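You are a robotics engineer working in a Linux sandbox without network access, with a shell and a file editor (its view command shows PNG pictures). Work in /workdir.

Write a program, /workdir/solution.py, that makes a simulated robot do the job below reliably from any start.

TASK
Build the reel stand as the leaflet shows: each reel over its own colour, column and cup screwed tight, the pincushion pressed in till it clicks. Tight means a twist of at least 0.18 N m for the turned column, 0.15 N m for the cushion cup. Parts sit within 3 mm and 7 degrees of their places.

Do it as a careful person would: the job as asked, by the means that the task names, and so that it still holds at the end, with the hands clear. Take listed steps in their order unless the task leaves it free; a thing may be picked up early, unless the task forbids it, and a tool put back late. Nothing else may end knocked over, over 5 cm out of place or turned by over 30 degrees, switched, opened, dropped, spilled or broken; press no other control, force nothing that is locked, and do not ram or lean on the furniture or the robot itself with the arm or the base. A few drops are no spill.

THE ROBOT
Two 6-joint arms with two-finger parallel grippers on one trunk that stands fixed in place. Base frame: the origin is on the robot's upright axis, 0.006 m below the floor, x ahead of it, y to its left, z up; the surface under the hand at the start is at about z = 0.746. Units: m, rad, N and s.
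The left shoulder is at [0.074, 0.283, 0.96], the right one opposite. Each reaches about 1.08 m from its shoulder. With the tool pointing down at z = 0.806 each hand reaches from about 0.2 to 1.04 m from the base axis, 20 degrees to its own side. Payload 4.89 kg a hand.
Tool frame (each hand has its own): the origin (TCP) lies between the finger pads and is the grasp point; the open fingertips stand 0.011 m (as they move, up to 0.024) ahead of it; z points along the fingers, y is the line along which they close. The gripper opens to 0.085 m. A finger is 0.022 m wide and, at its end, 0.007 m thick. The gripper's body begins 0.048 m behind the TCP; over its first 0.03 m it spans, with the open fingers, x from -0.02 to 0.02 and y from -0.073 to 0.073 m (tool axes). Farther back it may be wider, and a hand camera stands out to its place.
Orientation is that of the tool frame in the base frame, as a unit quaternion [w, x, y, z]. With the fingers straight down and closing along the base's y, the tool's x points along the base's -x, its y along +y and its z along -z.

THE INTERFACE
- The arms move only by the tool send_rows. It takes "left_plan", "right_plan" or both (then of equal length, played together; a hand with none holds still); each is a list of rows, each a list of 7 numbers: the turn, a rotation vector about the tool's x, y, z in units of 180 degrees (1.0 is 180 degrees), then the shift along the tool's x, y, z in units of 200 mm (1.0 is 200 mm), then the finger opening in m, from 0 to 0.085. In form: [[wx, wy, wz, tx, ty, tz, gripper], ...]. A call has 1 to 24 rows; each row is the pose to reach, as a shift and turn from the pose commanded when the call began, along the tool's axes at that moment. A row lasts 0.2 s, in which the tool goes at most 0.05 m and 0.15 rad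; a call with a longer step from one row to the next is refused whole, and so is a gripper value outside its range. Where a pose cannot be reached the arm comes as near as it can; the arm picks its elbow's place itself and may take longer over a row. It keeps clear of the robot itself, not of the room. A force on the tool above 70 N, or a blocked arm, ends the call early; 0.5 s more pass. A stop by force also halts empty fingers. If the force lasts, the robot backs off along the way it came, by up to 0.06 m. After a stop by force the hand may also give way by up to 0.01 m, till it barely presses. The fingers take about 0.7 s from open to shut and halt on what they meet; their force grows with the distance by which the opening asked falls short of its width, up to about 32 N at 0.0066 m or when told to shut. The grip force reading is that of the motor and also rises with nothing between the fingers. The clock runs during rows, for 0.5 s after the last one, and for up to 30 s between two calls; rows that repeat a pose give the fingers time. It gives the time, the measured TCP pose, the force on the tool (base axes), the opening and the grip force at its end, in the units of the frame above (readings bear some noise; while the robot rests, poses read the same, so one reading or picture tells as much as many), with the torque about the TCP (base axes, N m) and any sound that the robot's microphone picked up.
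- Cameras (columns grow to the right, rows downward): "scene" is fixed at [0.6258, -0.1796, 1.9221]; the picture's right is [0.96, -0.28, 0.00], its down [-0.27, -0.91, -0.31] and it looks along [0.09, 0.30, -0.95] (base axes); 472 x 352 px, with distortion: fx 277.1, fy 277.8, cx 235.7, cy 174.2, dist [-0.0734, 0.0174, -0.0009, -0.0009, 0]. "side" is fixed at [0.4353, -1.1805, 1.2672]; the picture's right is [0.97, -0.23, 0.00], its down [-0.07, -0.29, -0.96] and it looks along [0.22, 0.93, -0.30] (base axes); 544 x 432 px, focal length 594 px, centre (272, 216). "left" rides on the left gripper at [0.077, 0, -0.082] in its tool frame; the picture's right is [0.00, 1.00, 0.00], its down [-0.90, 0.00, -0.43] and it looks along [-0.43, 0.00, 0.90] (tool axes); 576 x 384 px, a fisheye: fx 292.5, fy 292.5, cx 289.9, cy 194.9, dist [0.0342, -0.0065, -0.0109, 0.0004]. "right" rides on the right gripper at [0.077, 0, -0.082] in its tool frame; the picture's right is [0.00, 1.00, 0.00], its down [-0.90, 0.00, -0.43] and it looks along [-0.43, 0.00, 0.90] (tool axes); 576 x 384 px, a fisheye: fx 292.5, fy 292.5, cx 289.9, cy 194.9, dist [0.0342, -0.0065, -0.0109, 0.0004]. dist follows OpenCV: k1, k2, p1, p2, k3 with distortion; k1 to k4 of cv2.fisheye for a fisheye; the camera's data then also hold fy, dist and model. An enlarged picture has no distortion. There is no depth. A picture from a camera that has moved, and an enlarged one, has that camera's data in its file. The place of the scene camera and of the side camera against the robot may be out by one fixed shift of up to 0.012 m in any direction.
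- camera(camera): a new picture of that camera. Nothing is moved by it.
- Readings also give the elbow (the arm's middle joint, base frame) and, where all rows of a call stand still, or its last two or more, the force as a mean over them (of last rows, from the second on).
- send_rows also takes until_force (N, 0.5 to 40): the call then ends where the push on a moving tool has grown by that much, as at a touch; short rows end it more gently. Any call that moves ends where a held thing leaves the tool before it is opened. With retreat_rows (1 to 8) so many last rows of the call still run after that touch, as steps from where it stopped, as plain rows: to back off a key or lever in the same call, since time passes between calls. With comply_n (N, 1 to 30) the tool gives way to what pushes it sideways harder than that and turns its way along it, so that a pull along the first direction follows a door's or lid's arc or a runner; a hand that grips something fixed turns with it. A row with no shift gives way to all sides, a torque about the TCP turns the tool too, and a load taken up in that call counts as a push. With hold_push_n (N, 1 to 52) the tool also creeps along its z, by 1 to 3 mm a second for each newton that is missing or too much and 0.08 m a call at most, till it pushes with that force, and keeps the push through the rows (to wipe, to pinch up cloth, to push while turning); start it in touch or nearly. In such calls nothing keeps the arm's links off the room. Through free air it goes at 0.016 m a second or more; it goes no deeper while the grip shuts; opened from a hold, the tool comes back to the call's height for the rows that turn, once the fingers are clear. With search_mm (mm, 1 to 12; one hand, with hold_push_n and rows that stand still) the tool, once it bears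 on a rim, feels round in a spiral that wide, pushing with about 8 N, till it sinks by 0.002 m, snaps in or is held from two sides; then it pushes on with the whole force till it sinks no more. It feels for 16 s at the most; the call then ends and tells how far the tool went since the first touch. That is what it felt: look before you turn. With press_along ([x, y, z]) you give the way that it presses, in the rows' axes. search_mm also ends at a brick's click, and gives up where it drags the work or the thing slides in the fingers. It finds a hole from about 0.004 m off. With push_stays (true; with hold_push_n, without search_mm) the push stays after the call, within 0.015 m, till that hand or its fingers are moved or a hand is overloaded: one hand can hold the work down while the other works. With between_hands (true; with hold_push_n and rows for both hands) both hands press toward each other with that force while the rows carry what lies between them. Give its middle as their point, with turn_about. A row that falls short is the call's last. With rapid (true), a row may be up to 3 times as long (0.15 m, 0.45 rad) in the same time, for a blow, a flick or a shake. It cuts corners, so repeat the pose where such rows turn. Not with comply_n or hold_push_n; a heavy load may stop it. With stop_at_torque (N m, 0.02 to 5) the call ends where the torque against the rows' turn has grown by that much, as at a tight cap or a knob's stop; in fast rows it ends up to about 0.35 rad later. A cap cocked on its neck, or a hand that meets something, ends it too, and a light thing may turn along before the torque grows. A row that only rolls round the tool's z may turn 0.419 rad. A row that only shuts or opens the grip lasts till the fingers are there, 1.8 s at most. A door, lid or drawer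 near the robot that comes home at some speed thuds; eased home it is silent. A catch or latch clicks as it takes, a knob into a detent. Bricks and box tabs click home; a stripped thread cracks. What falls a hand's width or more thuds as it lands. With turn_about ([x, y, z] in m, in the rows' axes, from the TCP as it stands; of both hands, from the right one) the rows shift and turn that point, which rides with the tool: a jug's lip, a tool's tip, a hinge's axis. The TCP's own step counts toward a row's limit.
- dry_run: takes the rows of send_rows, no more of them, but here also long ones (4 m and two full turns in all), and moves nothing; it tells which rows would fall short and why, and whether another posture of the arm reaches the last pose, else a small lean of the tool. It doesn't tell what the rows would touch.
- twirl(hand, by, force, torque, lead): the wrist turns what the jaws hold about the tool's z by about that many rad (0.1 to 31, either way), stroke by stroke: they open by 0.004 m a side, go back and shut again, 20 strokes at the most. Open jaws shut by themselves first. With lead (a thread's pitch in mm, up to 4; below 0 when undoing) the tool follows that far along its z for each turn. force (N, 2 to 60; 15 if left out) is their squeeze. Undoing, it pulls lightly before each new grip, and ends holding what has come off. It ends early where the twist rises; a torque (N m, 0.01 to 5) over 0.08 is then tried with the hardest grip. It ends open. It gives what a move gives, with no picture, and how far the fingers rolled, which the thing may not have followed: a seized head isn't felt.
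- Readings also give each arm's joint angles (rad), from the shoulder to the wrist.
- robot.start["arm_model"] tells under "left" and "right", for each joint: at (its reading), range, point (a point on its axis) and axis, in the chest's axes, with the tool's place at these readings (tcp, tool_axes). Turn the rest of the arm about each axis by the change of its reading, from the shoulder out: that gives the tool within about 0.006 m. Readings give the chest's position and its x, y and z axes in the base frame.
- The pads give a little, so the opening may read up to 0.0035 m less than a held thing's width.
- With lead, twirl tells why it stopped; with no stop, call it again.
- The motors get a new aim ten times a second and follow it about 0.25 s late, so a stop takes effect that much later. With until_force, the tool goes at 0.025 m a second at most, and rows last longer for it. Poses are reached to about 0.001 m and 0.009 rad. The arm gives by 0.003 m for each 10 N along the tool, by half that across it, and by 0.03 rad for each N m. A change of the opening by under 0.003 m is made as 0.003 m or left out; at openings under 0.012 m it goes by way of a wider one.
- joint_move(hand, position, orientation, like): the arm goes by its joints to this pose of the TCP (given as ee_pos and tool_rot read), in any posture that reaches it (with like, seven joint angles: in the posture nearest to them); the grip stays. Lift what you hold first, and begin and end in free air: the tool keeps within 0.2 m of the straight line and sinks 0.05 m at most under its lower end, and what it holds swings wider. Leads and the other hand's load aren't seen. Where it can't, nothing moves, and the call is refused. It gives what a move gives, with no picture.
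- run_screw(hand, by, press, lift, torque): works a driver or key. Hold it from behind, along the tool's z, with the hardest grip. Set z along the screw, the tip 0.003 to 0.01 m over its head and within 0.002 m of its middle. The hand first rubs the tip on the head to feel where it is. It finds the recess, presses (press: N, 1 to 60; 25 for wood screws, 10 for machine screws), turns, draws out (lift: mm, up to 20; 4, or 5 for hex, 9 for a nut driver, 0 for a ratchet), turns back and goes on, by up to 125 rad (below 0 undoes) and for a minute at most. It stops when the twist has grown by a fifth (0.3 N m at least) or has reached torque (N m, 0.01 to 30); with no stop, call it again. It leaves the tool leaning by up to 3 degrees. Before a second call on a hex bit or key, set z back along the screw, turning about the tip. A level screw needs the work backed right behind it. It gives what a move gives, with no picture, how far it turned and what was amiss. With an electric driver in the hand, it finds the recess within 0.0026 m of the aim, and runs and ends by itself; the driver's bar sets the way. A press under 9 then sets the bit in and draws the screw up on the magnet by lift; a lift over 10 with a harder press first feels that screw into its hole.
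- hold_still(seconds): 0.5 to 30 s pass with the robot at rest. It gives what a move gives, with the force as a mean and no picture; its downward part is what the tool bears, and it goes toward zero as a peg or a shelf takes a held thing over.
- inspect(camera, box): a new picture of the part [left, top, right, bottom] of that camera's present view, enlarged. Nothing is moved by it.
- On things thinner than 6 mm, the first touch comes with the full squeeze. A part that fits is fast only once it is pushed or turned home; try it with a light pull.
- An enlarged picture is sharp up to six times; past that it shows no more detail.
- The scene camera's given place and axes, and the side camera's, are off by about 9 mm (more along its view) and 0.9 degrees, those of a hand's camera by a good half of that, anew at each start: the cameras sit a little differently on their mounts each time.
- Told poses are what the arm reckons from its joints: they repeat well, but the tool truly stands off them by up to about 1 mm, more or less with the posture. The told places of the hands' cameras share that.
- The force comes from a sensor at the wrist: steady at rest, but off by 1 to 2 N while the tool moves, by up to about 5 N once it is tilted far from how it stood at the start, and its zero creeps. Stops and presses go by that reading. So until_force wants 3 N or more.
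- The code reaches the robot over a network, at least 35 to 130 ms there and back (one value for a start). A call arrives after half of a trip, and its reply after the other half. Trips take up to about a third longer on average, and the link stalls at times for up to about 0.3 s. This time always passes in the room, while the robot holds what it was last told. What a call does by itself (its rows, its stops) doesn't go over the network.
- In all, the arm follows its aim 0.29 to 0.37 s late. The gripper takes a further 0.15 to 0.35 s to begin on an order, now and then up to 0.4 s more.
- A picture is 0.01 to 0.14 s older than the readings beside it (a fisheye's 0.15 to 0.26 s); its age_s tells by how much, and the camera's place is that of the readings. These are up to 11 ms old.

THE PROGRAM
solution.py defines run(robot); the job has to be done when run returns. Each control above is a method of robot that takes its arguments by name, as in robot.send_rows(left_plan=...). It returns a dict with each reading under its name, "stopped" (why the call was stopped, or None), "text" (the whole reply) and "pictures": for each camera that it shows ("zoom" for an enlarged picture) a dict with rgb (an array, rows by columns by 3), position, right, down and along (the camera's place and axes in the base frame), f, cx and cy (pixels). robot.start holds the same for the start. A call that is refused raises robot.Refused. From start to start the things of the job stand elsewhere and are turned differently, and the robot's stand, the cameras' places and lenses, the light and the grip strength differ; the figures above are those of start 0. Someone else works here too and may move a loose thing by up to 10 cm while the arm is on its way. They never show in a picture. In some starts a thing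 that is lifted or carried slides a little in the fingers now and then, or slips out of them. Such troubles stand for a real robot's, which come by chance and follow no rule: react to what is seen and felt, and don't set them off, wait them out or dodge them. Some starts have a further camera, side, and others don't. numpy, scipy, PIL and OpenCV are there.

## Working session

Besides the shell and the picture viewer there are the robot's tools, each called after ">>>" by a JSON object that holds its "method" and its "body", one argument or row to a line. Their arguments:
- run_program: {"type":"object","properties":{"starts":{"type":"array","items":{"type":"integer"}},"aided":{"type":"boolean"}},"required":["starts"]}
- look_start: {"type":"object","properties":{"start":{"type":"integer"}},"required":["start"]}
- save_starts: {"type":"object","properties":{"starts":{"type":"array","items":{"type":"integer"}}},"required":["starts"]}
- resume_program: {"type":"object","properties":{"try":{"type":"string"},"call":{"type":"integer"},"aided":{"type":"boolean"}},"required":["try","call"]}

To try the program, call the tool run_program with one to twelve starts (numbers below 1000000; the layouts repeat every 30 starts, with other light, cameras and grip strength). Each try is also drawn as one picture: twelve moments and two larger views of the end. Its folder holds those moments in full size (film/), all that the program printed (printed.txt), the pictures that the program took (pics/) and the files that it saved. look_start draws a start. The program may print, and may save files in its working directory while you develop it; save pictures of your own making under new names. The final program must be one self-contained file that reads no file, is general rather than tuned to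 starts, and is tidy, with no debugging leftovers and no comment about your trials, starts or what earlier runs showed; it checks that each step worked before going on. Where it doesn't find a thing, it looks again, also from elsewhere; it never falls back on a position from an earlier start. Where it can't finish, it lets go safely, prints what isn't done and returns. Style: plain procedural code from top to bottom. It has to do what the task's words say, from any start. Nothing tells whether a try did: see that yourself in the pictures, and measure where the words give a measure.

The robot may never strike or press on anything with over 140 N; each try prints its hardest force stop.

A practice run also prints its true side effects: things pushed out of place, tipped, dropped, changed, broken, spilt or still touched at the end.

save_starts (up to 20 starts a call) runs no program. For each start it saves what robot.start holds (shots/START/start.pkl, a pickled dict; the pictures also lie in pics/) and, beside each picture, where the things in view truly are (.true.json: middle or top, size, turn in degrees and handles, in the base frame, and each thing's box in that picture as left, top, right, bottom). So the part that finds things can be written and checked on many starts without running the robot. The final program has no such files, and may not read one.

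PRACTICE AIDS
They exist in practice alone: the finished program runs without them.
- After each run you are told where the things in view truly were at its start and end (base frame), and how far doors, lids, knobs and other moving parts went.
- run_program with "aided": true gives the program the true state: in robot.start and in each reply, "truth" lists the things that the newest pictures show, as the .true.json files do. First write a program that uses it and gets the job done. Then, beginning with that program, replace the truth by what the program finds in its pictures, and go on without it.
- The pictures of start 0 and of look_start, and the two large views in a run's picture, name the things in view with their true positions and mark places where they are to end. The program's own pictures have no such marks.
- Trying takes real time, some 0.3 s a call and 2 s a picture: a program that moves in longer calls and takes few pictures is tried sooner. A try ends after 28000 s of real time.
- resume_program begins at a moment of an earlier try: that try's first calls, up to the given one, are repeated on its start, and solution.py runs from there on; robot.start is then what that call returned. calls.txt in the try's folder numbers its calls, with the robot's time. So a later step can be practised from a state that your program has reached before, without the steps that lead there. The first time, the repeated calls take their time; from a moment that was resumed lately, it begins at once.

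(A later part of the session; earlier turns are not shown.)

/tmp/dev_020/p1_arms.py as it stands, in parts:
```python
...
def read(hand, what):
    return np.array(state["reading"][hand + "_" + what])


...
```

```bash
cd /workdir; cat dev/p5_*.py
```

```text
# ---------------------------------------------------------------- planning how to move a part

@functools.cache
def grips(kind):
    """Tool poses in the part's frame with a pad on either side of it, the plain one from above
    first, and their costs. Slanted grips turn a lying part upright; shallow ones fit tight places."""
    width, height, bite = GRIPS[kind]
    holds = [(height, 0, bite, 0), (height, 0, 3, 4), (height, 5, 3, 8), (height, -5, 3, 8),
             (height, 8, 2, 20), (height, -8, 2, 20)]
    holds += [(spare, 0, 3, 25) for spare in SPARE_GRIP_HEIGHTS.get(kind, ())]
    poses, costs = [], []
    for pitch, (height, aside, depth, cost) in itertools.product(sorted(range(-140, 141, 10), key=abs), holds):
        rotation = turn([0, np.radians(pitch), 0]) @ DOWN
        origin = height * UP + rotation @ [aside, 0, depth - fingertip(width * MM) / MM]
        poses.append(frame(rotation, origin * MM))
        costs.append(cost + abs(pitch) / 10)
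    spheres = placed_spheres(np.array(poses), hand_spheres((width + 4) * MM))
    fitting = (part_distance(kind, np.eye(4), spheres[..., :3]) - spheres[..., 3]).min(1) > MM
    return np.array(poses)[fitting], np.array(costs)[fitting]


def pinch_risk(tools, width):
    """From 0 to 1 for each tool pose, how much cloth lies where the fingers would shut."""
    corner = np.array([0.011, width / 2 + 0.004, fingertip(width)])
    gaps = box_distance((-corner, corner), to_base(np.linalg.inv(tools), state["cloth"]))
    return np.tanh(np.exp(-np.maximum(gaps, 0) / (3 * MM)).sum(1) / 15)


def grip_costs(hand, name, pose, grip_poses, rise):
    """For each grip on the part at this pose: the cost, infinite where the hand can't come, rise
    and go, and the tool's pose at the best turn about the part's axis."""
    axis, width, count = pose[:3, 2], GRIPS[kind_of(name)][0] * MM, 24 if tilt_of(pose) < 45 else 48
    turned = tip_over(UP, axis) @ turn(np.arctan2(axis[1], axis[0]) * UP) @ spins(count)
    tools = (frame(turned, pose[:3, 3]) @ grip_poses[:, None]).reshape(-1, 4, 4)
    lean = angle_between(tools[:, :3, 2], -UP)
    cost = np.where(lean < 66, (lean / 25) ** 2, np.inf) + abs(arm_layout(hand, tools)[1]) + strain(hand, tools)
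    for wider, back, up in ((0, 0, 0), (0.5, 0, 0), (0.5, 0.008, 0), (0.5, 0.025, 0), (0.5, 0.05, 0),
                            (0, 0, rise / 2 + 0.008), (0, 0, rise + 0.02)):
        left = np.isfinite(cost)
        if left.any():
            free = clearance(hand, shifted(tools[left], up * UP - back * tools[left, :3, 2]),
                             hand_spheres(width + wider * FINGER_ROOM), [name]) / MM
            cost[left] += np.interp(free, (-0.7, 0.7, 2, 4, 8, 15), (60, 10, 5, 2.5, 1, 0), left=np.inf)
    left = np.isfinite(cost)
    cost[left] += 150 * pinch_risk(tools[left], width)
    best = cost.reshape(-1, count).argmin(1) + count * np.arange(len(grip_poses))
    return cost[best], tools[best]


def plan_move(name, hands, goals):
    """The cheapest way to take the part to one of the goals, each a (cost, pose, entry height)."""
    starts = [state["things"][name]]
    if kind_of(name) in SAME_BOTH_WAYS_UP:
        starts.append(pose_about(name, starts[0][:3, :3] @ DOWN, middle(name, starts[0])))
    grip_poses, own_costs = grips(kind_of(name))
    picks = [(hand, start, *grip_costs(hand, name, start, grip_poses, 0.02)) for hand in hands for start in starts]
    plan, least = None, np.inf
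    for goal, (hand, start, costs, tools) in itertools.product(goals, picks):
        costs = costs + own_costs + goal[0] + 4 * (hand != state["working"])
        hopeful = np.flatnonzero(costs < least - 1)
        if len(hopeful):
            totals = costs[hopeful] + grip_costs(hand, name, goal[1], grip_poses[hopeful], goal[2])[0]
            if totals.min() < least:
                least = totals.min()
                plan = {"hand": hand, "start": start, "tool": tools[hopeful[totals.argmin()]], "goal": goal}
    return plan


def reach_shortfalls(spots, height):
    """For each hand and spot, how far the upright hand falls short of easy reach at this height."""
    poses = frame(DOWN, spots + height * UP)
    return np.array([np.maximum(0.03 - arm_layout(hand, poses)[3], 0) for hand in SIDE])


def elbow_room(name, spots):
    """The level distance from each spot to the pin block and the other parts."""
    discs = [(to_base(state["board"], BLOCK_HOLES.mean(0)), 0.05)]
    discs += [(middle(*other), shape_of(other[0])["size"]) for other in others_than(name).items()]
    return np.min([np.linalg.norm((spots - centre)[:, :2], axis=1) - radius for centre, radius in discs], axis=0)


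def among_clothes(name, pose):
    return to_local(state["board"], middle(name, pose))[0] > BOARD[1][0]


def spare_places(name, start, cost=0):
    """Goals at which the part can be set down to be taken anew: upright if possible, else with its
    top toward the robot. From among the clothes the way is short, in case a fold is caught too."""
    board, goals = state["board"], []
    spots = to_base(board, grid(np.linspace(-0.09, 0.09, 7), np.linspace(-0.36, 0.36, 25)))
    free = elbow_room(name, spots) - shape_of(name)["size"]
    from_stand = np.linalg.norm(spots - state["things"].get("foot", board)[:3, 3], axis=1)
    costs = (300 * np.maximum(0.06 - free, 0) + 1000 * (free < 0.012) + 100 * reach_shortfalls(spots, 0.08).sum(0)
             + 5 * from_stand + 300 * np.maximum(0.17 - from_stand, 0))
    if among_clothes(name, start):
        costs += 600 * np.linalg.norm(spots - middle(name, start), axis=1)
    for i, tilt in itertools.product(np.argsort(costs)[[0, 1, 3, 7, 15]], SET_DOWN_TILTS.get(kind_of(name), [0])):
        for axis in directions(tilt, 8 if tilt else 1):
            pose = resting(name, pose_about(name, tip_over(UP, axis), spots[i]))
            goals.append((cost + costs[i] - costs.min() + 0.7 * tilt + 18 * axis[0], pose, 0))
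    for hole in to_base(board, BLOCK_HOLES) if kind_of(name) == "pin" else ():
        if all(part_distance(*other, hole + 0.02 * UP) > 0.01 for other in others_than(name).items()):
            goals.append((cost + 20, frame(origin=hole), SEATS["pin"][2] * MM))
    return sorted(goals, key=lambda goal: goal[0])


def stand_sites():
    """Goals for the foot: wholly on the board, within reach and with room round it. There are
    none if it stands well enough as it is."""
    board, foot = state["board"], state["things"]["foot"]
    spots = np.vstack([foot[:3, 3], to_base(board, grid(np.linspace(-0.075, 0.075, 11), np.linspace(-0.3, 0.3, 41)))])
    shortfalls = reach_shortfalls(spots, 0.26)
    costs = (1000 * shortfalls.min(0) + 60 * shortfalls.max(0) + 10 * np.linalg.norm(spots - spots[0], axis=1)
             + 400 * np.maximum(0.12 - elbow_room("foot", spots), 0))
    on_board = box_distance(BOARD, to_local(board, spots[0] + 0.04 * directions(90, 12))).max() < 3 * MM
    if on_board and tilt_of(foot) < 2 and costs[0] < costs.min() + 8:
        return []
    return [(costs[i], frame(origin=spots[i]), 0) for i in 1 + np.argsort(costs[1:])[:20:4]]


# ---------------------------------------------------------------- moving a part

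def holding(hand, name):
    width = GRIPS[kind_of(name)][0] * MM
    return 0.45 * width < read(hand, "opening") < width + 8 * MM


def measure_hold(hand):
    """Sees how the part lies between the fingers, as it may slide and swivel there. Tells whether
    it is still held."""
    command("hold_still", seconds=0.5)
    name, hold = state["held"][hand]
    tool, results = tool_pose(hand), []
    before, downhill = tool @ hold, unit(-tool[2, :3] * [1, 0, 1])
    views = enlarge(hand, middle(name, before), shape_of(name)["size"] + 0.014) if holding(hand, name) else []
    if not views:
        return False
    for swivel, (slide, reach) in itertools.product((0, -0.2, 0.2, -0.5, 0.5),
                                                    ((0, 0), (0.006, 0), (0.012, 0), (0, 0.014))):
        pose = tool @ frame(turn([0, swivel, 0]), slide * downhill) @ hold
        pose = fit(name, pose, views, IN_HAND, reach, axes=tool[:3, :3])[0]
        pose, found = fit(name, pose, views, IN_HAND, axes=tool[:3, :3])
        moved = np.linalg.norm(middle(name, pose) - middle(name, before)) / MM
        swivelled = angle_between(pose[:3, 2], before[:3, 2])
        results.append((found[0] - 0.04 * bool(results) - 0.003 * (moved + swivelled), pose))
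        if results[0][0] > 0.6:
            break
    score, pose = best_of(results)
    if score > 0.22:
        state["held"][hand] = (name, np.linalg.inv(tool) @ pose)
    return True


def withdraw(hand, shift):
    goal = shifted(tool_pose(hand), shift)
    if go_straight(hand, goal, 0.015):
        go_straight(hand, goal, 0.005, until_force=15)


def open_round(hand, name, tool):
    """Opens the fingers just clear of the part, as far as the room at this tool pose allows."""
    width = GRIPS[kind_of(name)][0] * MM
    way = shifted(tool, -np.outer((0, 0.008, 0.025, 0.05), tool[:3, 2]))
    tight = clearance(hand, way, hand_spheres(width + FINGER_ROOM), [name]).min() < MM
    set_fingers(hand, width + FINGER_ROOM / (2 if tight or among_clothes(name, state["things"][name]) else 1))


def let_go(hand, name):
    if hand in state["held"]:
        state["things"][name] = tool_pose(hand) @ state["held"].pop(hand)[1]
    open_round(hand, name, tool_pose(hand))
    withdraw(hand, -0.05 * tool_pose(hand)[:3, 2])


def reach_round(hand, name, tool):
    """Brings the open fingers round the part, if a last look shows that it is still there."""
    pose, way_back = state["things"][name], -0.05 * tool[:3, 2]
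    open_round(hand, name, tool)
    if travel(hand, shifted(tool, way_back)):
        views = enlarge(hand, middle(name, pose), shape_of(name)["size"] + 0.015)
        seen, found = fit(name, pose, views, SNUG) if views else (pose, [0])
        if found[0] < 0.22 or np.linalg.norm(middle(name, seen) - middle(name, pose)) > 4 * MM:
            return False
        go_straight(hand, tool, 0.005, until_force=7)
        if not state["reading"]["stopped"] and arrived(hand, tool, 2 * MM):
            return True
        withdraw(hand, tool[:3, 3] + way_back - tool_pose(hand)[:3, 3])
    state["failures"].append(tool)
    return False


def pick_up(name, plan):
    hand = plan["hand"]
    if not reach_round(hand, name, plan["tool"]):
        return False
    set_fingers(hand, 0)
    if not holding(hand, name):
        state["failures"].append(plan["tool"])
        let_go(hand, name)
        return False
    del state["things"][name]
    state["held"][hand] = (name, np.linalg.inv(tool_pose(hand)) @ plan["start"])
    go_straight(hand, shifted(tool_pose(hand), 0.02 * UP), 0.008)
    return True


def feel_in(hand, name, seat, entry):
    """Lowers the held part toward the tool's seated pose till it rests. Where it stands on the rim
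    of its place, spots along the pads are tried, as the camera judges that direction worst."""
    along_pads, downward = unit(np.cross(seat[:3, 1], UP)), (-seat[2, :3]).tolist()

    def stuck_above(height):
        return entry and holding(hand, name) and height < (tool_pose(hand) - seat)[2, 3] < entry + 4.5 * MM

    for miss in (0, 2, -2, 4, -4, 0):
        aim = shifted(seat, miss * MM * along_pads)
        go_straight(hand, shifted(aim, (entry + 0.006) * UP))
        go_straight(hand, shifted(aim, -0.008 * UP), 0.0025, until_force=6)
        if not stuck_above(0.6 * entry):
            break
    for feeling in ({}, {"search_mm": 5}):
        if stuck_above(5 * MM):
            send(hand, [tool_pose(hand)] * 18, hold_push_n=9, press_along=downward, **feeling)


def lower(hand, goal, entry):
    """Carries the held part over the goal and lowers it till it rests. Tells whether it went down
    as far as it should; if not, it is raised again."""
    if not measure_hold(hand):
        return False
    name, hold = state["held"][hand]
    costs, tools = grip_costs(hand, name, goal, np.linalg.inv(hold)[None], entry)
    if np.isinf(costs[0]) or not travel(hand, shifted(tools[0], (entry + 0.015) * UP)) or not measure_hold(hand):
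        return False
    hold = state["held"][hand][1]
    now = tool_pose(hand) @ hold
    seat = frame(tip_over(now[:3, 2], goal[:3, 2]) @ now[:3, :3], goal[:3, 3]) @ np.linalg.inv(hold)
    feel_in(hand, name, seat, entry)
    height = (tool_pose(hand) - seat)[2, 3]
    if -6 * MM < height < max(0.6 * entry, 5 * MM):
        return holding(hand, name)
    withdraw(hand, (entry + 0.015 - height) * UP)
    return False


def move_part(name, plan):
    """Carries out a plan; where the part won't go to its goal, it is set down elsewhere.
    Tells whether it got to the goal."""
    hand = plan["hand"]
    if not pick_up(name, plan):
        return False
    placed = any(lower(hand, *plan["goal"][1:]) for _ in range(2))
    if not placed and holding(hand, name):
        grip = np.linalg.inv(state["held"][hand][1])[None]
        goals = (goal for goal in spare_places(name, plan["start"])
                 if np.isfinite(grip_costs(hand, name, goal[1], grip, goal[2])[0]))
        goals = [*itertools.islice(goals, 3), (0, plan["start"], 0)]
        if not any(lower(hand, *goal[1:]) for goal in goals) and holding(hand, name):
            go_straight(hand, shifted(tool_pose(hand), -0.3 * UP), 0.005, until_force=7)
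    let_go(hand, name)
    return placed
```

```bash
cd /workdir; cat dev/p6_*.py; cat dev/x_debug.py; cat dev/build.sh
```

```text
# ---------------------------------------------------------------- finding out what lies where

def calibrate(hand):
    """Finds how the hand's camera sits on its mount, from five views of the foot."""
    centre, views = middle("foot", state["things"]["foot"]), []
    for slant, roll in ((40, -1.5), (15, -0.7), (45, 0.01), (40, 1.5), (30, 0.7)):
        views += look(centre, 0.09, 0.22, [hand], slant, views, ["foot"], roll)
    if len(views) < 4:
        return False
    score, pose = best_of(best_of(search("foot", [view], [centre], 0.03)) for view in views)
    if score < FOUND:
        return False
    for reach in (0.03, 0.012):
        pose, found = fit("foot", pose, views, (0.1, 0.1, 0.1, 0.02, 0.02, 0.02), reach, calibrate=True)
    if np.median(found) < 0.36 or found.min() < 0.22:
        state["camera_error"][hand] = np.eye(4)
        return False
    state["things"]["foot"] = pose
    return True


def fit_board(views):
    """The board's exact pose. Its height follows from the foot, which rests on it or on the table."""
    hull = to_base(state["things"]["foot"], SHAPES["foot"]["hull"])
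    sole = hull[hull[:, 2] < hull[:, 2].min() + 3 * MM].mean(0)
    board = find_board(views, sole[2], 3 * MM)
    if box_distance(BOARD, to_local(board, sole)) > 0.02:
        board = find_board(views, sole[2] - TABLE[1][2], 3 * MM)
    level = (1e-6, 1e-6, 0.05, 0.03, 0.03, 1e-5)
    board = fit("board", board, views, level, spread=8 * MM)[0]
    for axis in (0, 1):
        fits = [fit("board", shifted(board, k * RIM * board[:3, axis]), views, level, spread=2 * MM)
                for k in range(-2, 3)]
        board = best_of((found.mean(), fitted) for fitted, found in fits)[1]
    return board


def locate(name, views, places, sure):
    """Finds a loose part in wide views. What isn't as like it as this is examined closely."""
    things = state["things"]
    before = {name: things[name]} if name in things else {}
    for score, pose in search(name, views, places, 0.045)[:4]:
        things[name] = pose
        if score > sure or score > 0.18 and examine(name, SIDE):
            return True
        del things[name]
    things.update(before)
    return False


def take_stock(views, places, wanted=None):
    """Seeks every loose part that these wide views don't show where it was."""
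    things = state["things"]
    if "tier" in state["built"]:
        places = np.vstack([places, to_base(things["tier"], SPOTS + 0.012 * UP)])
    for name in ("foot", "tier", "column", "dish", "cup", "pincushion", "washer") + REELS + PINS:
        if name in state["built"] or name in things and not showing(views, middle(name, things[name])):
            continue
        if name not in things or refit(name, things[name], views, SNUG)[0] < 0.25:
            locate(name, views, places, 1 if name == wanted else SURE)


def get_bearings():
    """Finds the board, calibrates the hands' cameras and finds the parts."""
    for hand in SIDE:
        travel(hand, park_pose(hand))
        state["working"] = None
    scene = make_view(command("camera", camera="scene")["pictures"]["scene"])
    state["board"] = find_board([scene], ROUGH_BOARD_HEIGHT, 5 * MM)
    waiting = ["right", "left"]
    for slant in (24, 12, 36, 24):
        views, places = survey(slant)
        score, foot = best_of(best_of(search("foot", [view], places, 0.045)) for view in views[2:-2])
        if score > FOUND:
            state["things"]["foot"] = foot
            waiting = list(itertools.dropwhile(calibrate, waiting))
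        if not waiting:
            state["board"] = fit_board(views)
            state["things"].update(zip(PINS, frame(origin=to_base(state["board"], BLOCK_HOLES))))
            take_stock(views, places)
            return True
    return False


def cloth_round(name, views):
    """Points round a part that lies among the clothes at which the views show cloth."""
    steps = np.linspace(-0.06, 0.06, 41)
    points = middle(name, state["things"][name]) + grid(steps, steps, -0.005)
    shown = np.array([in_sight(view, points, state["things"]) for view in views])
    colours = np.vstack([sample(view, points[None]) for view in views])
    dyed = np.max([colour_match(dye, colours) for dye in ("mustard", "olive", "blue")], axis=0) > 0.6
    return points[(dyed | ~shown).all(0) & shown.any(0) & among_clothes(name, state["things"][name])]


def examine(name, hands):
    """Looks closely where a loose part should lie, and tells whether it is there."""
    pose = state["things"][name]
    centre = middle(name, pose)
    views = look_twice(centre, shape_of(name)["size"] + 0.03, 0.22, hands, [name])
    found = [refit(name, pose, views)]
    for tilts in (None, range(10, 180, 20)):
        found += search(name, views, [centre], 0.025, tilts)
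        score, pose = best_of(result for result in found if len(showing(views, middle(name, result[1]))) == 2)
        if score > SURE:
            break
    if score > FOUND:
        state["things"][name] = pose
        state["cloth"] = cloth_round(name, views)
    return score > FOUND


def look_around(centre):
    """Two wide views of the surroundings of a point, and the places to search in them."""
    centre = np.r_[centre[:2], state["board"][2, 3] + 0.015]
    steps = np.linspace(-0.12, 0.12, 4)
    return look_twice(centre, 0.17, 0.36, SIDE, PARTS), centre + grid(steps, steps)


def seek(name):
    """Finds a part that isn't where it should be: round about there, then all over the table."""
    things = state["things"]
    for slant in (None, 24, 38, 10) if name in things else (24, 38, 10):
        views, places = survey(slant) if slant else look_around(middle(name, things.pop(name)))
        take_stock(views, places, name)
        if name in things:
            return True
    return False


def turn_tier_to_colours(pose, views):
    """The tier's pose turned about its axis so that each spot lies on its own colour."""
    turned = pose @ frame(spins(120))
    scores = np.array([spot_scores(one, views) for one in turned])
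    orders = [state["spot_colours"]] if state["spot_colours"] else itertools.permutations(range(4))
    order = max(orders, key=lambda colours: scores[:, range(4), colours].sum(1).max())
    return turned[scores[:, range(4), order].sum(1).argmax()], order


def follow_stand(views, reach):
    """Finds the stand as a whole, which may have been shifted or turned. Tells whether it was seen."""
    things, order = state["things"], None
    anchor = "tier" if "tier" in state["built"] else "foot"
    guesses = [things[anchor], refit(anchor, things[anchor], views, LEVEL, reach)[1]]
    if anchor == "tier":
        pose, order = turn_tier_to_colours(best_of(refit(anchor, guess, views, LEVEL) for guess in guesses)[1], views)
        guesses += [pose @ frame(turn(angle * UP)) for angle in (-0.1, 0, 0.1)]
    fits = [fit(anchor, guess, views, LEVEL, riders=state["built"]) for guess in guesses if views]
    score, pose = best_of((found.mean(), fitted) for fitted, found in fits)
    if score > FOUND:
        state["spot_colours"] = order
        motion = pose @ np.linalg.inv(things[anchor])
        things.update({name: motion @ things[name] for name in state["built"]})
    return score > FOUND


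def check_stand(hand, focus):
    """Measures the stand and its uppermost parts anew with this hand's camera. Gives those seen."""
    things, built = state["things"], state["built"]
    state["seen"], state["stand_seen_by"] = [], None
    for _ in range(3):
        views = look_twice(middle(focus, things[focus]), 0.1, 0.22, [hand], [focus, "foot", "tier"])
        if follow_stand(views, 0.03):
            state["stand_seen_by"] = hand
            break
        follow_stand(look_twice(things["foot"][:3, 3], 0.2, 0.42, SIDE, PARTS), 0.13)
    for name in built[1:] if state["stand_seen_by"] else ():
        if name not in map(base_of, built[1:]):
            seated = frame(things[name][:3, :3], seat_of(name)[1][:3, 3])
            score, pose = best_of(refit(name, guess, views, SNUG) for guess in (things[name], seated))
            if score > FOUND:
                things[name] = pose
                state["seen"].append(name)
    return state["seen"]


# ---------------------------------------------------------------- building

def base_of(name):
    return PINS[state["spot_colours"].index(REELS.index(name))] if name in REELS else SEATS[kind_of(name)][0]


def seat_of(name):
    """The goal of a part on the stand."""
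    _, height, entry = SEATS[kind_of(name)]
    aside = SPOTS[PINS.index(name)] * [1, 1, 0] if name in PINS else 0
    seat, mouth = to_base(state["things"][base_of(name)], aside + np.outer([height, height + entry], MM * UP))
    return 0, frame(origin=np.r_[mouth[:2], seat[2]]), entry * MM


def sits(name, proud=2.5 * MM):
    pose = state["things"][name]
    x, y, z = pose[:3, 3] - seat_of(name)[1][:3, 3]
    return np.hypot(x, y) < 3 * MM and abs(z) < proud and tilt_of(pose) < 6


def goals_of(name, attempt):
    """Where the part may go next. From among the clothes it is first lifted onto the board."""
    pose = state["things"][name]
    if name == "foot":
        return stand_sites()
    if among_clothes(name, pose):
        return spare_places(name, pose)
    return [seat_of(name)] + spare_places(name, pose, 20 * (attempt + 1))


def set_aside(name):
    goals = spare_places(name, state["things"][name])
    plan = plan_move(name, SIDE, goals)
    plan = plan and examine(name, [plan["hand"]]) and plan_move(name, [plan["hand"]], goals)
    return bool(plan) and move_part(name, plan)


def make_room(name):
    """Sets aside one of the loose parts that are nearest to this one or to the stand."""
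    things = state["things"]
    gaps = {other: min(np.linalg.norm((middle(other, pose) - middle(near, things[near]))[:2]) - shape_of(near)["size"]
                       for near in (name, "foot")) - shape_of(other)["size"]
            for other, pose in others_than(name, *state["built"], *PINS).items()}
    return any(set_aside(other) for other in sorted(gaps, key=gaps.get) if gaps[other] < 0.04)


def add_part(name):
    """Brings a part to its place, by way of the board where it needs a new grip or the other hand."""
    things = state["things"]
    state["failures"].clear()
    for attempt in range(12):
        if name not in things and not seek(name):
            return False
        if not goals_of(name, attempt):
            state["built"].append(name)
            return True
        plan = plan_move(name, SIDE, goals_of(name, attempt))
        hands = [plan["hand"]] if plan else list(SIDE)
        if plan and state["built"] and state["stand_seen_by"] != plan["hand"]:
            check_stand(plan["hand"], base_of(name))
            if not state["stand_seen_by"]:
                return False
        if not examine(name, hands):
            if not seek(name):
                return False
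            continue
        if name != "foot" and sits(name, 5 * MM):
            state["built"].append(name)
            return True
        if name in REELS and not make_sure_of(base_of(name)):
            return False
        plan = plan_move(name, hands, goals_of(name, attempt))
        if not plan:
            if len(hands) > 1:
                make_room(name)
        elif not move_part(name, plan):
            state["stand_seen_by"] = None
            take_stock(*look_around(middle(name, things[name])))
        elif name != "foot" and np.array_equal(plan["goal"][1], seat_of(name)[1]):
            state["built"].append(name)
            if name in check_stand(plan["hand"], name) and sits(name, 5 * MM):
                return True
            state["built"].pop()
    return False


def make_sure_of(name):
    """Examines a built part that the last look at the stand didn't show, and puts it back if it is off."""
    if name in state["seen"] or name in check_stand(state["working"], name):
        return True
    state["built"].remove(name)
    return add_part(name)


def from_above(name):
    """The hand and the tool pose that grip a built part straight from above."""
    grip, choices = grips(kind_of(name))[0][:1], []
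    for hand in SIDE:
        costs, tools = grip_costs(hand, name, seat_of(name)[1], grip, 0.03)
        choices.append((-costs[0] - 8 * (hand != state["stand_seen_by"]), hand, tools[0]))
    return best_of(choices)[1:]


def twist_reached(hand, angle, torque):
    stopped = command("twirl", hand=hand, by=angle, lead=1.1, torque=torque)["stopped"]
    state["opening"][hand] = float(read(hand, "opening"))
    return "twist" in (stopped or "")


def screw_tight(name):
    """Runs a part down its thread with a light twist, then tightens it."""
    for _ in range(5):
        hand, tool = from_above(name)
        tight = False
        if hand == state["stand_seen_by"] and reach_round(hand, name, shifted(tool, 2 * MM * UP)):
            run_down = twist_reached(hand, 31, 0.07) or not state["reading"]["stopped"] and twist_reached(hand, 12, 0.07)
            tight = run_down and twist_reached(hand, 0.5, TIGHTENING_TORQUES[name])
            let_go(hand, name)
        if name in check_stand(hand, name) and tight and sits(name, 1.8 * MM):
            return True
    return False


def clicked():
    return any("snap" in sound or "click" in sound for sound in state["sounds"])


def press_home(name):
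    """Presses on the part with both fingertips, harder and harder till it clicks."""
    for _ in range(3):
        if clicked():
            break
        hand, tool = from_above(name)
        tool[2, 3] = state["things"][name][2, 3] + shape_of(name)["height"] + fingertip(0.02)
        set_fingers(hand, 0.02)
        if travel(hand, shifted(tool, 0.015 * UP)):
            if go_straight(hand, shifted(tool, -0.01 * UP), 0.003, until_force=5):
                for force in (15, 25, 35, 45, 52):
                    if not clicked():
                        send(hand, [tool_pose(hand)] * 12, hold_push_n=force)
            withdraw(hand, 0.04 * UP)
        check_stand(hand, name)
    return clicked() and sits(name)


def build(name):
    state["sounds"].clear()
    if not add_part(name):
        return False
    if name in TIGHTENING_TORQUES:
        return screw_tight(name)
    return name != "pincushion" or press_home(name)


def run(robot):
    state.clear()
    state.update(robot=robot, reading=robot.start, things={}, built=[], held={}, failures=[], sounds=[], seen=[],
                 working=None, stand_seen_by=None, spot_colours=None, cloth=np.zeros((0, 3)),
                 opening=dict.fromkeys(SIDE, 0.085),
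                 camera_error=dict.fromkeys(SIDE, np.eye(4)))
    state["lens"] = {hand: make_view(robot.start["pictures"][hand], hand) for hand in SIDE}
    done = list(itertools.takewhile(build, PARTS)) if get_bearings() else []
    missing = [name for name in PARTS if name not in done or name in REELS and not make_sure_of(name)]
    if state["working"]:
        travel(state["working"], park_pose(state["working"]))
    print("Not done: " + ", ".join(missing) if missing else "The reel stand is built.")


import pickle, time, traceback
np.set_printoptions(suppress=True, linewidth=200, precision=1)
LOG = open('log.txt', 'w'); TRUTH = {}; NOTES = []; KEEP = []; T0 = time.time(); LIMIT = 3300
def log(*a):
    print('[%d %.0f]' % (Proxy.n, state['reading']['clock']), *a, file=LOG, flush=True)
def note(s): NOTES.append('%s@%d' % (s, Proxy.n)); log('NOTE', s)
class Proxy:
    n = 0
    def __init__(s, robot):
        s.r = robot; s.start = robot.start; s.Refused = robot.Refused; s.note(robot.start)
    def note(s, r):
        for k in set(t['name'] for t in r.get('truth') or []):
            TRUTH[k.split()[-1]] = [t for t in r['truth'] if t['name'] == k]
    def __getattr__(s, tool):
        def call(**a):
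            if time.time() - T0 > LIMIT: raise RuntimeError('watchdog')
            try: r = getattr(s.r, tool)(**a)
            except s.Refused as e: note('REFUSED'); log(tool, str(e)[:300]); raise
            Proxy.n += 1; s.note(r); state['reading'] = state['reading'] | r
            opts = {k: v for k, v in a.items() if not k.endswith('_plan') and k not in ('seconds', 'hand', 'press_along')}
            if r['stopped'] or 'heard' in r['text'] or (opts and tool not in ('inspect', 'camera')):
                h = a.get('hand') or ('left' if 'left_plan' in a else 'right' if 'right_plan' in a else state['working'])
                extra = ' | '.join(l for l in r['text'].split('\n') if l.strip() and not l.startswith(('left_', 'right_', 'chest', 'clock', 'truth', 'left joints', 'right joints', 'stops so far')))
                extra = re.sub(r'; the commanded pose[^|]*|stopped in row \d+( \(\w+ hand\))?: ', '', extra).replace('the force on the tool changed by as much as was asked', 'touch')
                log('     ', tool[:5], *opts.values(), 'p', np.array(r[h + '_ee_pos']) * 1e3, 'F', np.array(r[h + '_wrist_force']), 'o', r[h + '_opening'], 'STOP' * bool(r['stopped']), extra[:500])
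                if r['stopped'] and not opts: note('STOP:' + extra[:28])
                for snd in re.findall('heard: (.*)', r['text']):
                    if 'snap' not in snd: note(snd[:20])
            return r
        return call
def err(name, pose):
    if kind_of(name) not in TRUTH: return 'at %s tilt %.1f' % (middle(name, pose) * 1e3, tilt_of(pose))
    t = min(TRUTH[kind_of(name)], key=lambda t: np.linalg.norm(middle(name, pose) - t['centre']))
    return 'at %s err %s tilt %.1f/%s' % ((middle(name, pose) * 1e3).round(), (middle(name, pose) - t['centre']) * 1e3, tilt_of(pose), t.get('tilt'))
def snapshot():
    return {k: (v.copy() if hasattr(v, 'copy') else v) for k, v in state.items() if k not in ('robot', 'reading', 'lens')}
def wrap(name, before=None, after=None):
    f = globals()[name]
    def g(*a, **k):
        b = before(*a, **k) if before else None
        r = f(*a, **k)
        if after: after(r, b, *a, **k)
        return r
    globals()[name] = g
LAST = {}
def a_enlarge(r, b, *a):
    for v in r: KEEP.append(dict(n=Proxy.n, state=snapshot(), truth=dict(TRUTH), view=dict(v, blurred={}, rgb=cv2.imencode('.jpg', v['rgb'], [1, 95])[1])))
wrap('enlarge', after=a_enlarge)
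wrap('refit', after=lambda r, b, name, *a, **k: LAST.setdefault(name, []).append(r[0]))
wrap('fit', after=lambda r, b, name, *a, **k: LAST.setdefault('whole' if k.get('riders') else 'fit', []).append(r[1].mean() if k.get('riders') else r[1]))
def clear(*a): LAST.clear()
def a_examine(r, b, name, hands):
    log('examine', name, state['working'], '%.2f' % max(LAST.get(name, [0])), err(name, state['things'][name]))
    if not r: note('unseen ' + name)
wrap('examine', clear, a_examine)
def off(n): return (state['things'][n] - seat_of(n)[1])[:3, 3] * 1e3 if n != 'foot' else ''
def a_check(r, b, hand, focus):
    n = state['built'][-1]
    log('stand', hand, '%02.0f:' % (100 * max(LAST.get('whole', [0]))), ' '.join('%02.0f' % (100 * max(LAST[k][-2:])) for k in state['built'] if k in LAST), n, 'off', off(n), err(n, state['things'][n]), 'moved', (state['things']['foot'] - b)[:3, 3] * 1e3)
    if n not in r and n != 'foot': note('notonstand ' + n)
wrap('check_stand', lambda h, f: clear() or state['things']['foot'], a_check)
def a_hold(r, b, hand):
    name, hold = state['held'][hand]; d = (middle(name, hold) - middle(name, b)) * 1e3; a = angle_between(hold[:3, 2], b[:3, 2])
    log('  hold', r, '%.2f %.2f %d' % (LAST['fit'][1][0], np.max(LAST['fit']), 0) if r else '', 'o', read(hand, 'opening'), 'moved', d, '%.1f' % a, err(name, tool_pose(hand) @ hold))
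    if not r: note('lost ' + name)
    elif np.linalg.norm(d) > 3.5 or a > 7: note('slid %s %.0f %.0f' % (name, np.linalg.norm(d), a))
wrap('measure_hold', lambda h: clear() or state['held'][h][1], a_hold)
def b_move(name, plan):
    g = np.linalg.inv(plan['start']) @ plan['tool']; w, h, _ = np.array(GRIPS[kind_of(name)]) * MM
    log('move', name, plan['hand'], 'pitch %.0f lean %.0f' % (angle_between(g[:3, 2], -UP), angle_between(plan['tool'][:3, 2], -UP)), 'pad', (to_local(g, h * UP) - fingertip(w) * UP)[::2] * 1e3, 'to', plan['goal'][1][:3, 3] * 1e3, 'T%.0f' % tilt_of(plan['goal'][1]), 'entry', plan['goal'][2])
wrap('move_part', b_move, lambda r, b, name, plan: r or note('movefail ' + name))
wrap('reach_round', clear, lambda r, b, hand, name, tool: log('  reach', r, ['%.2f' % q[0] for q in LAST.get('fit', [])], (tool_pose(hand) - tool)[:3, 3] * 1e3))
def a_lower(r, b, hand, goal, entry):
    log('  lower', r, ((tool_pose(hand) @ state['held'][hand][1]) - goal)[:3, 3] * 1e3)
    if not r: note('lowerfail ' + state['held'][hand][0])
wrap('lower', after=a_lower)
wrap('route', after=lambda r, b, *a: r is None and log('  noroute'))
wrap('calibrate', clear, lambda r, b, hand: log('calibrate', hand, r, (LAST.get('fit', [0])[-1] * 100), err('foot', state['things']['foot'])))
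wrap('seek', after=lambda r, b, name: note('seek %s %s' % (name, r)))
wrap('make_room', after=lambda r, b, name: note('room %s %s' % (name, r)))
def a_stock(r, b, *a):
    log('stock', 'missing', [n for n in PARTS if n not in state['things']], 'new', ' '.join('%s%sT%.0f' % (n[:4], (to_local(state['board'], middle(n, p))[:2] * 100).round().astype(int), tilt_of(p)) for n, p in state['things'].items() if b.get(n) is not p))
wrap('take_stock', lambda *a: dict(state['things']), a_stock)
def b_build(name):
    log('BUILD', 'real', round(time.time() - T0), name); pickle.dump(dict(snapshot(), lens=state['lens']), open('state%d.pkl' % Proxy.n, 'wb'))
wrap('build', b_build)
_run = run
def run(robot):
    try: _run(Proxy(robot))
    except Exception: print(traceback.format_exc()[-600:])
    print('; '.join(NOTES)[:300])
    pickle.dump(KEEP, open('keep.pkl', 'wb'))
cd /workdir; cat dev/p[0-9]_*.py dev/x_debug.py "$@" > solution.py
```

```bash
cd /workdir; cat dev/ed.py; cat dev/p[0-9]_*.py > /tmp/final.py; awk 'length > 116 {print FILENAME": "FNR": "length}' dev/p[0-9]_*.py; python3 -m pyflakes /tmp/final.py 2>&1 | head; python3 -m pycodestyle --max-line-length=120 /tmp/final.py 2>&1 | head
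python3 - <<'E'
import re,ast,collections
s=open('/tmp/final.py').read()
t=ast.parse(s)
names=[n.name for n in t.body if isinstance(n,ast.FunctionDef)]+[x.id for n in t.body if isinstance(n,ast.Assign) for x in n.targets if isinstance(x,ast.Name)]
uses=collections.Counter(n.id for n in ast.walk(t) if isinstance(n,ast.Name) and isinstance(n.ctx,ast.Load))
print('unused',[n for n in names if not uses[n]])
top=set(names)
for f in t.body:
    if isinstance(f,ast.FunctionDef):
        st={n.id for n in ast.walk(f) if isinstance(n,ast.Name) and isinstance(n.ctx,ast.Store)}|{a.arg for a in ast.walk(f) if isinstance(a,ast.arg)}
        ld={n.id for n in ast.walk(f) if isinstance(n,ast.Name) and isinstance(n.ctx,ast.Load)}
        if st&top: print('shadow',f.name,st&top)
        if st-ld-{'_'}: print('unused local',f.name,st-ld-{'_'})
E
```

```text
import glob
def sub(old, new, count=1):
    hits=[f for f in sorted(glob.glob('/workdir/dev/p[0-9]_*.py'))+['/workdir/dev/x_debug.py'] if old in open(f).read()]
    assert len(hits)==1, (hits, old[:60])
    s=open(hits[0]).read(); assert s.count(old)==count, (s.count(old), old[:60])
    open(hits[0],'w').write(s.replace(old,new))
def func(name, new):
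    import re
    for f in sorted(glob.glob('/workdir/dev/p[0-9]_*.py')):
        s=open(f).read(); m=re.search(r'^def %s\(.*?(?=\n\n\n|\n*\Z)'%name, s, re.S|re.M)
        if m: open(f,'w').write(s[:m.start()]+new.strip('\n')+s[m.end():]); return
    raise KeyError(name)
dev/p1_arms.py: 222: 117
dev/p2_pictures.py: 98: 120
dev/p3_fit.py: 65: 118
dev/p5_handling.py: 113: 118
dev/p6_job.py: 147: 118
dev/p6_job.py: 218: 118
dev/p6_job.py: 293: 121
python3.13: No module named pyflakes
python3.13: No module named pycodestyle
unused ['run']
shadow find_board {'grid'}
shadow fit {'calibrate'}
```

```bash
cd /workdir; cat dev/drops.py | head -40; python3 dev/drops.py 022 | grep -i -E "cush|washer" | cut -c1-220; ls; cat dev/x_drop.py
```

```text
import sys,glob,re,numpy as np,collections
def vec(l,k):
    m=re.search(k+r' ?\[([^\]]*)\]',l); return np.array(m.group(1).split(),float) if m else None
R=collections.defaultdict(list)
for f in sorted(sum((glob.glob('/workdir/runs/%s*/log.txt'%a) for a in sys.argv[1:]),[])):
    s=f.split('start')[1].split('/')[0]; L=open(f).read().split('\n'); B=[i for i,l in enumerate(L) if 'BUILD' in l]+[len(L)]
    for a,b in zip(B,B[1:]):
        seg=L[a:b]; name=' '.join(seg[0].split()[5:]); d=[i for i,l in enumerate(seg) if 'hold False' in l]
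        if not d: continue
        p=vec(seg[d[0]],'at'); ex=[l for l in seg[d[0]:] if 'examine '+name in l and float(re.search(r'(left|right) ([\d.]+)',l).group(2))>.33]
        q=vec(ex[0],'at') if ex else None; n=lambda l:int(l[1:].split()[0])
        R[name.split()[-1]].append('%s@%d h%.0f %s moves%d calls%d%s'%(s,n(seg[d[0]]),p[2]-755,'d%.0f T%s'%(np.hypot(*(p-q)[:2]),ex[0].split('/')[-1]) if ex else 'LOST',sum('] move' in l for l in seg[d[0]:]),n([l for l in seg if l][-1])-n(seg[d[0]]),' FAIL' if b==len(L) and 'built' not in open(f.replace('log','printed')).read() else ''))
for k,v in R.items(): print(k,' | '.join(v))
washer 150@103 h90 LOST moves0 calls165 FAIL | 151@69 h81 d1 T0 moves1 calls32 | 153@93 h81 d0 T0 moves1 calls33 | 154@70 h74 d0 T0 moves1 calls32 | 157@74 h70 d1 T0 moves1 calls32 | 160@93 h70 d0 T0 moves1 calls33 | 161
pincushion 151@552 h158 LOST moves0 calls79 FAIL | 153@616 h195 d133 T69 moves1 calls46 | 154@567 h108 d6 T0 moves3 calls91 | 156@556 h112 LOST moves0 calls78 FAIL | 160@616 h121 d68 T180 moves2 calls61 | 163@612 h93 LOS
dev
log.txt
pics
runs
shots
show.py
show2.py
solution.py
start0

# practice only: let go of each part once in mid carry
DROPPED = set(); _follow = follow; RNG = None
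def follow(hand, path, step=0.045, **options):
    global RNG
    if hand in state['held'] and len(path) > 30 and state['held'][hand][0] not in DROPPED:
        name = state['held'][hand][0]; DROPPED.add(name)
        RNG = RNG or np.random.default_rng(int(abs(state['board'][:3, 3]).sum() * 200))
        if RNG.random() < DROP_CHANCE.get(kind_of(name), 0):
            k = RNG.integers(8, 48); _follow(hand, path[:k], step)
            command('send_rows', **{hand + '_plan': [[0, 0, 0, 0, 0, 0, GRIPS[kind_of(name)][0] * MM + 0.008]] * 5})
            command('send_rows', **{hand + '_plan': [[0, 0, 0, 0, 0, 0, 0]] * 5})
            note('DROP %s' % name); log('dropped at', (tool_pose(hand)[:3, 3] - state['board'][2, 3] * UP) * 1e3, k)
            return 'dropped'
    return _follow(hand, path, step, **options)
DROP_CHANCE = dict(foot=.3, washer=.6, tier=.5, column=.6, pin=.4, reel=.3, dish=.7, cup=.7, pincushion=.7)
LIMIT = 7000
```

```bash
cd /workdir; python3 dev/drops.py 022 | fold -w 250; grep -h -E "move pincushion|dropped at" runs/022*/log.txt | grep -A1 "move pincushion" | cut -c1-150 | head -50
```

```text
washer 150@103 h90 LOST moves0 calls165 FAIL | 151@69 h81 d1 T0 moves1 calls32 | 153@93 h81 d0 T0 moves1 calls33 | 154@70 h74 d0 T0 moves1 calls32 | 157@74 h70 d1 T0 moves1 calls32 | 160@93 h70 d0 T0 moves1 calls33 | 161@92 h86 LOST moves0 calls143 F
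AIL | 163@111 h82 d89 T180 moves1 calls33 | 166@80 h26 d0 T0 moves2 calls58
tier 151@117 h98 d1 T0 moves1 calls33 | 153@147 h52 d0 T0 moves1 calls32 | 154@118 h82 d2 T4 moves1 calls32 | 156@113 h88 d1 T13 moves1 calls32 | 160@142 h90 d4 T15 moves1 calls44 | 166@159 h70 d0 T0 moves1 calls32
pin 151@272 h104 d1 T0 moves1 calls36 | 153@287 h143 d26 T95 moves1 calls36 | 153@338 h118 d0 T0 moves1 calls33 | 154@245 h97 d1 T1 moves1 calls32 | 156@218 h153 d123 T95 moves2 calls52 | 156@285 h153 d1 T0 moves1 calls32 | 156@332 h92 d0 T0 moves1 c
alls36 | 157@278 h93 d0 T0 moves1 calls32 | 160@237 h93 d1 T0 moves1 calls36 | 160@310 h93 d1 T0 moves1 calls36 | 163@273 h100 d1 T0 moves1 calls40 | 166@272 h85 d3 T0 moves1 calls32
reel 151@346 h133 d43 T90 moves1 calls32 | 153@431 h97 d31 T90 moves1 calls32 | 154@314 h69 d53 T91 moves1 calls33 | 154@384 h87 d1 T0 moves1 calls36 | 156@406 h122 d2 T26 moves1 calls32 | 160@416 h100 d0 T0 moves1 calls32 | 163@351 h36 d1 T0 moves1 
calls36 | 163@446 h89 d0 T0 moves1 calls32
dish 151@443 h84 d7 T17 moves1 calls32 | 153@528 h44 d1 T0 moves1 calls32 | 154@458 h76 d0 T0 moves1 calls32 | 157@456 h117 d1 T0 moves1 calls32 | 163@499 h96 d16 T18 moves1 calls32 | 166@489 h139 d49 T180 moves2 calls52
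cup 151@491 h110 d29 T69 moves1 calls45 | 154@506 h126 d175 T70 moves1 calls45 | 157@504 h96 d107 T148 moves1 calls172 FAIL | 160@551 h96 d13 T0 moves1 calls44 | 163@547 h111 d1 T0 moves1 calls44 | 166@557 h48 d1 T0 moves1 calls44
pincushion 151@552 h158 LOST moves0 calls79 FAIL | 153@616 h195 d133 T69 moves1 calls46 | 154@567 h108 d6 T0 moves3 calls91 | 156@556 h112 LOST moves0 calls78 FAIL | 160@616 h121 d68 T180 moves2 calls61 | 163@612 h93 LOST moves0 calls82 FAIL
column 153@201 h94 d10 T91 moves1 calls48 | 157@155 h107 d49 T91 moves2 calls63 | 166@207 h98 d107 T91 moves1 calls44
foot 163@67 h89 d1 T0 moves1 calls22
[540 1394] move pincushion left pitch 10 lean 59 pad [-0. -6.] to [752.1 -15.  913.4] T0 entry 0.01
[551 1418] dropped at [666.8  -3.4 173.3] 32
--
[604 1560] move pincushion right pitch 0 lean 1 pad [ 0. -6.] to [ 697.2 -134.6  910.7] T0 entry 0.01
[615 1586] dropped at [ 656.7 -198.   214. ] 41
[634 1627] move pincushion right pitch 10 lean 59 pad [ 0. -6.] to [ 697.3 -134.3  911.3] T0 entry 0.01
[69 176] dropped at [681.8 417.8  99.8] 12
--
[555 1335] move pincushion left pitch 20 lean 20 pad [ 0. -6.] to [720.4 277.4 905.1] T0 entry 0.01
[566 1360] dropped at [865.2 -42.6 134.1] 16
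[583 1400] move pincushion left pitch 10 lean 11 pad [-0. -6.] to [720.1 277.6 905.4] T0 entry 0.01
[599 1440] move pincushion left pitch 0 lean 1 pad [ 0. -6.] to [720.4 277.6 905.4] T0 entry 0.01
[626 1491] move pincushion left pitch 40 lean 34 pad [-5. -3.] to [720.5 277.3 905.1] T0 entry 0.01
[112 263] dropped at [657.  433.2 123.7] 43
--
[544 1336] move pincushion left pitch 10 lean 60 pad [ 0. -6.] to [676.3 350.7 901.6] T0 entry 0.01
[555 1361] dropped at [621.3 178.  141.8] 25
--
[604 1495] move pincushion right pitch 0 lean 1 pad [-0. -6.] to [713.   78.3 902.5] T0 entry 0.01
[615 1518] dropped at [743.8 -87.1 150.7] 29
[630 1546] move pincushion right pitch 140 lean 40 pad [-0. -3.] to [ 661.6 -106.1  768.5] T90 entry 0
[648 1582] move pincushion right pitch 20 lean 50 pad [-0. -6.] to [713.   78.4 902.4] T0 entry 0.01
[91 238] dropped at [703.1 130.3 114. ] 46
--
[600 1476] move pincushion right pitch 10 lean 60 pad [-0. -6.] to [683.8  38.6 909.6] T0 entry 0.01
[611 1500] dropped at [ 569.1 -187.9  108.4] 22
--
[610 1447] move pincushion right pitch 0 lean 1 pad [ 0. -6.] to [498.7 -84.  912.9] T0 entry 0.01
```

```bash
cd /workdir; for r in 017 018 019 020 021; do grep -H -E "NOTE (lost|slid)" runs/${r}_*/log.txt | sed 's/runs\///; s/\/log.txt//' | cut -c1-80; done | head -70
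```

```text
018_start120:[566 1252] NOTE slid red reel 3 8
019_start135:[324 770] NOTE lost red reel
019_start147:[129 277] NOTE lost column
020_start124:[206 512] NOTE slid fourth pin 7 8
020_start124:[214 522] NOTE slid fourth pin 4 10
020_start129:[130 292] NOTE lost column
020_start136:[60 155] NOTE slid foot 6 4
020_start136:[105 231] NOTE lost tier
020_start136:[188 481] NOTE lost first pin
020_start136:[189 482] NOTE lost first pin
020_start136:[254 605] NOTE lost third pin
020_start136:[255 606] NOTE lost third pin
020_start141:[165 454] NOTE lost first pin
020_start141:[166 455] NOTE lost first pin
021_start137:[304 738] NOTE lost yellow reel
021_start137:[440 1122] NOTE slid pincushion 4 3
021_start140:[222 597] NOTE slid third pin 4 1
021_start142:[102 267] NOTE slid tier 5 0
021_start142:[164 494] NOTE lost first pin
021_start145:[109 293] NOTE slid tier 4 0
021_start145:[238 656] NOTE lost fourth pin
021_start145:[274 741] NOTE slid fourth pin 4 1
021_start152:[245 663] NOTE slid fourth pin 12 6
021_start152:[248 669] NOTE slid fourth pin 7 7
021_start152:[457 1242] NOTE lost pincushion
```

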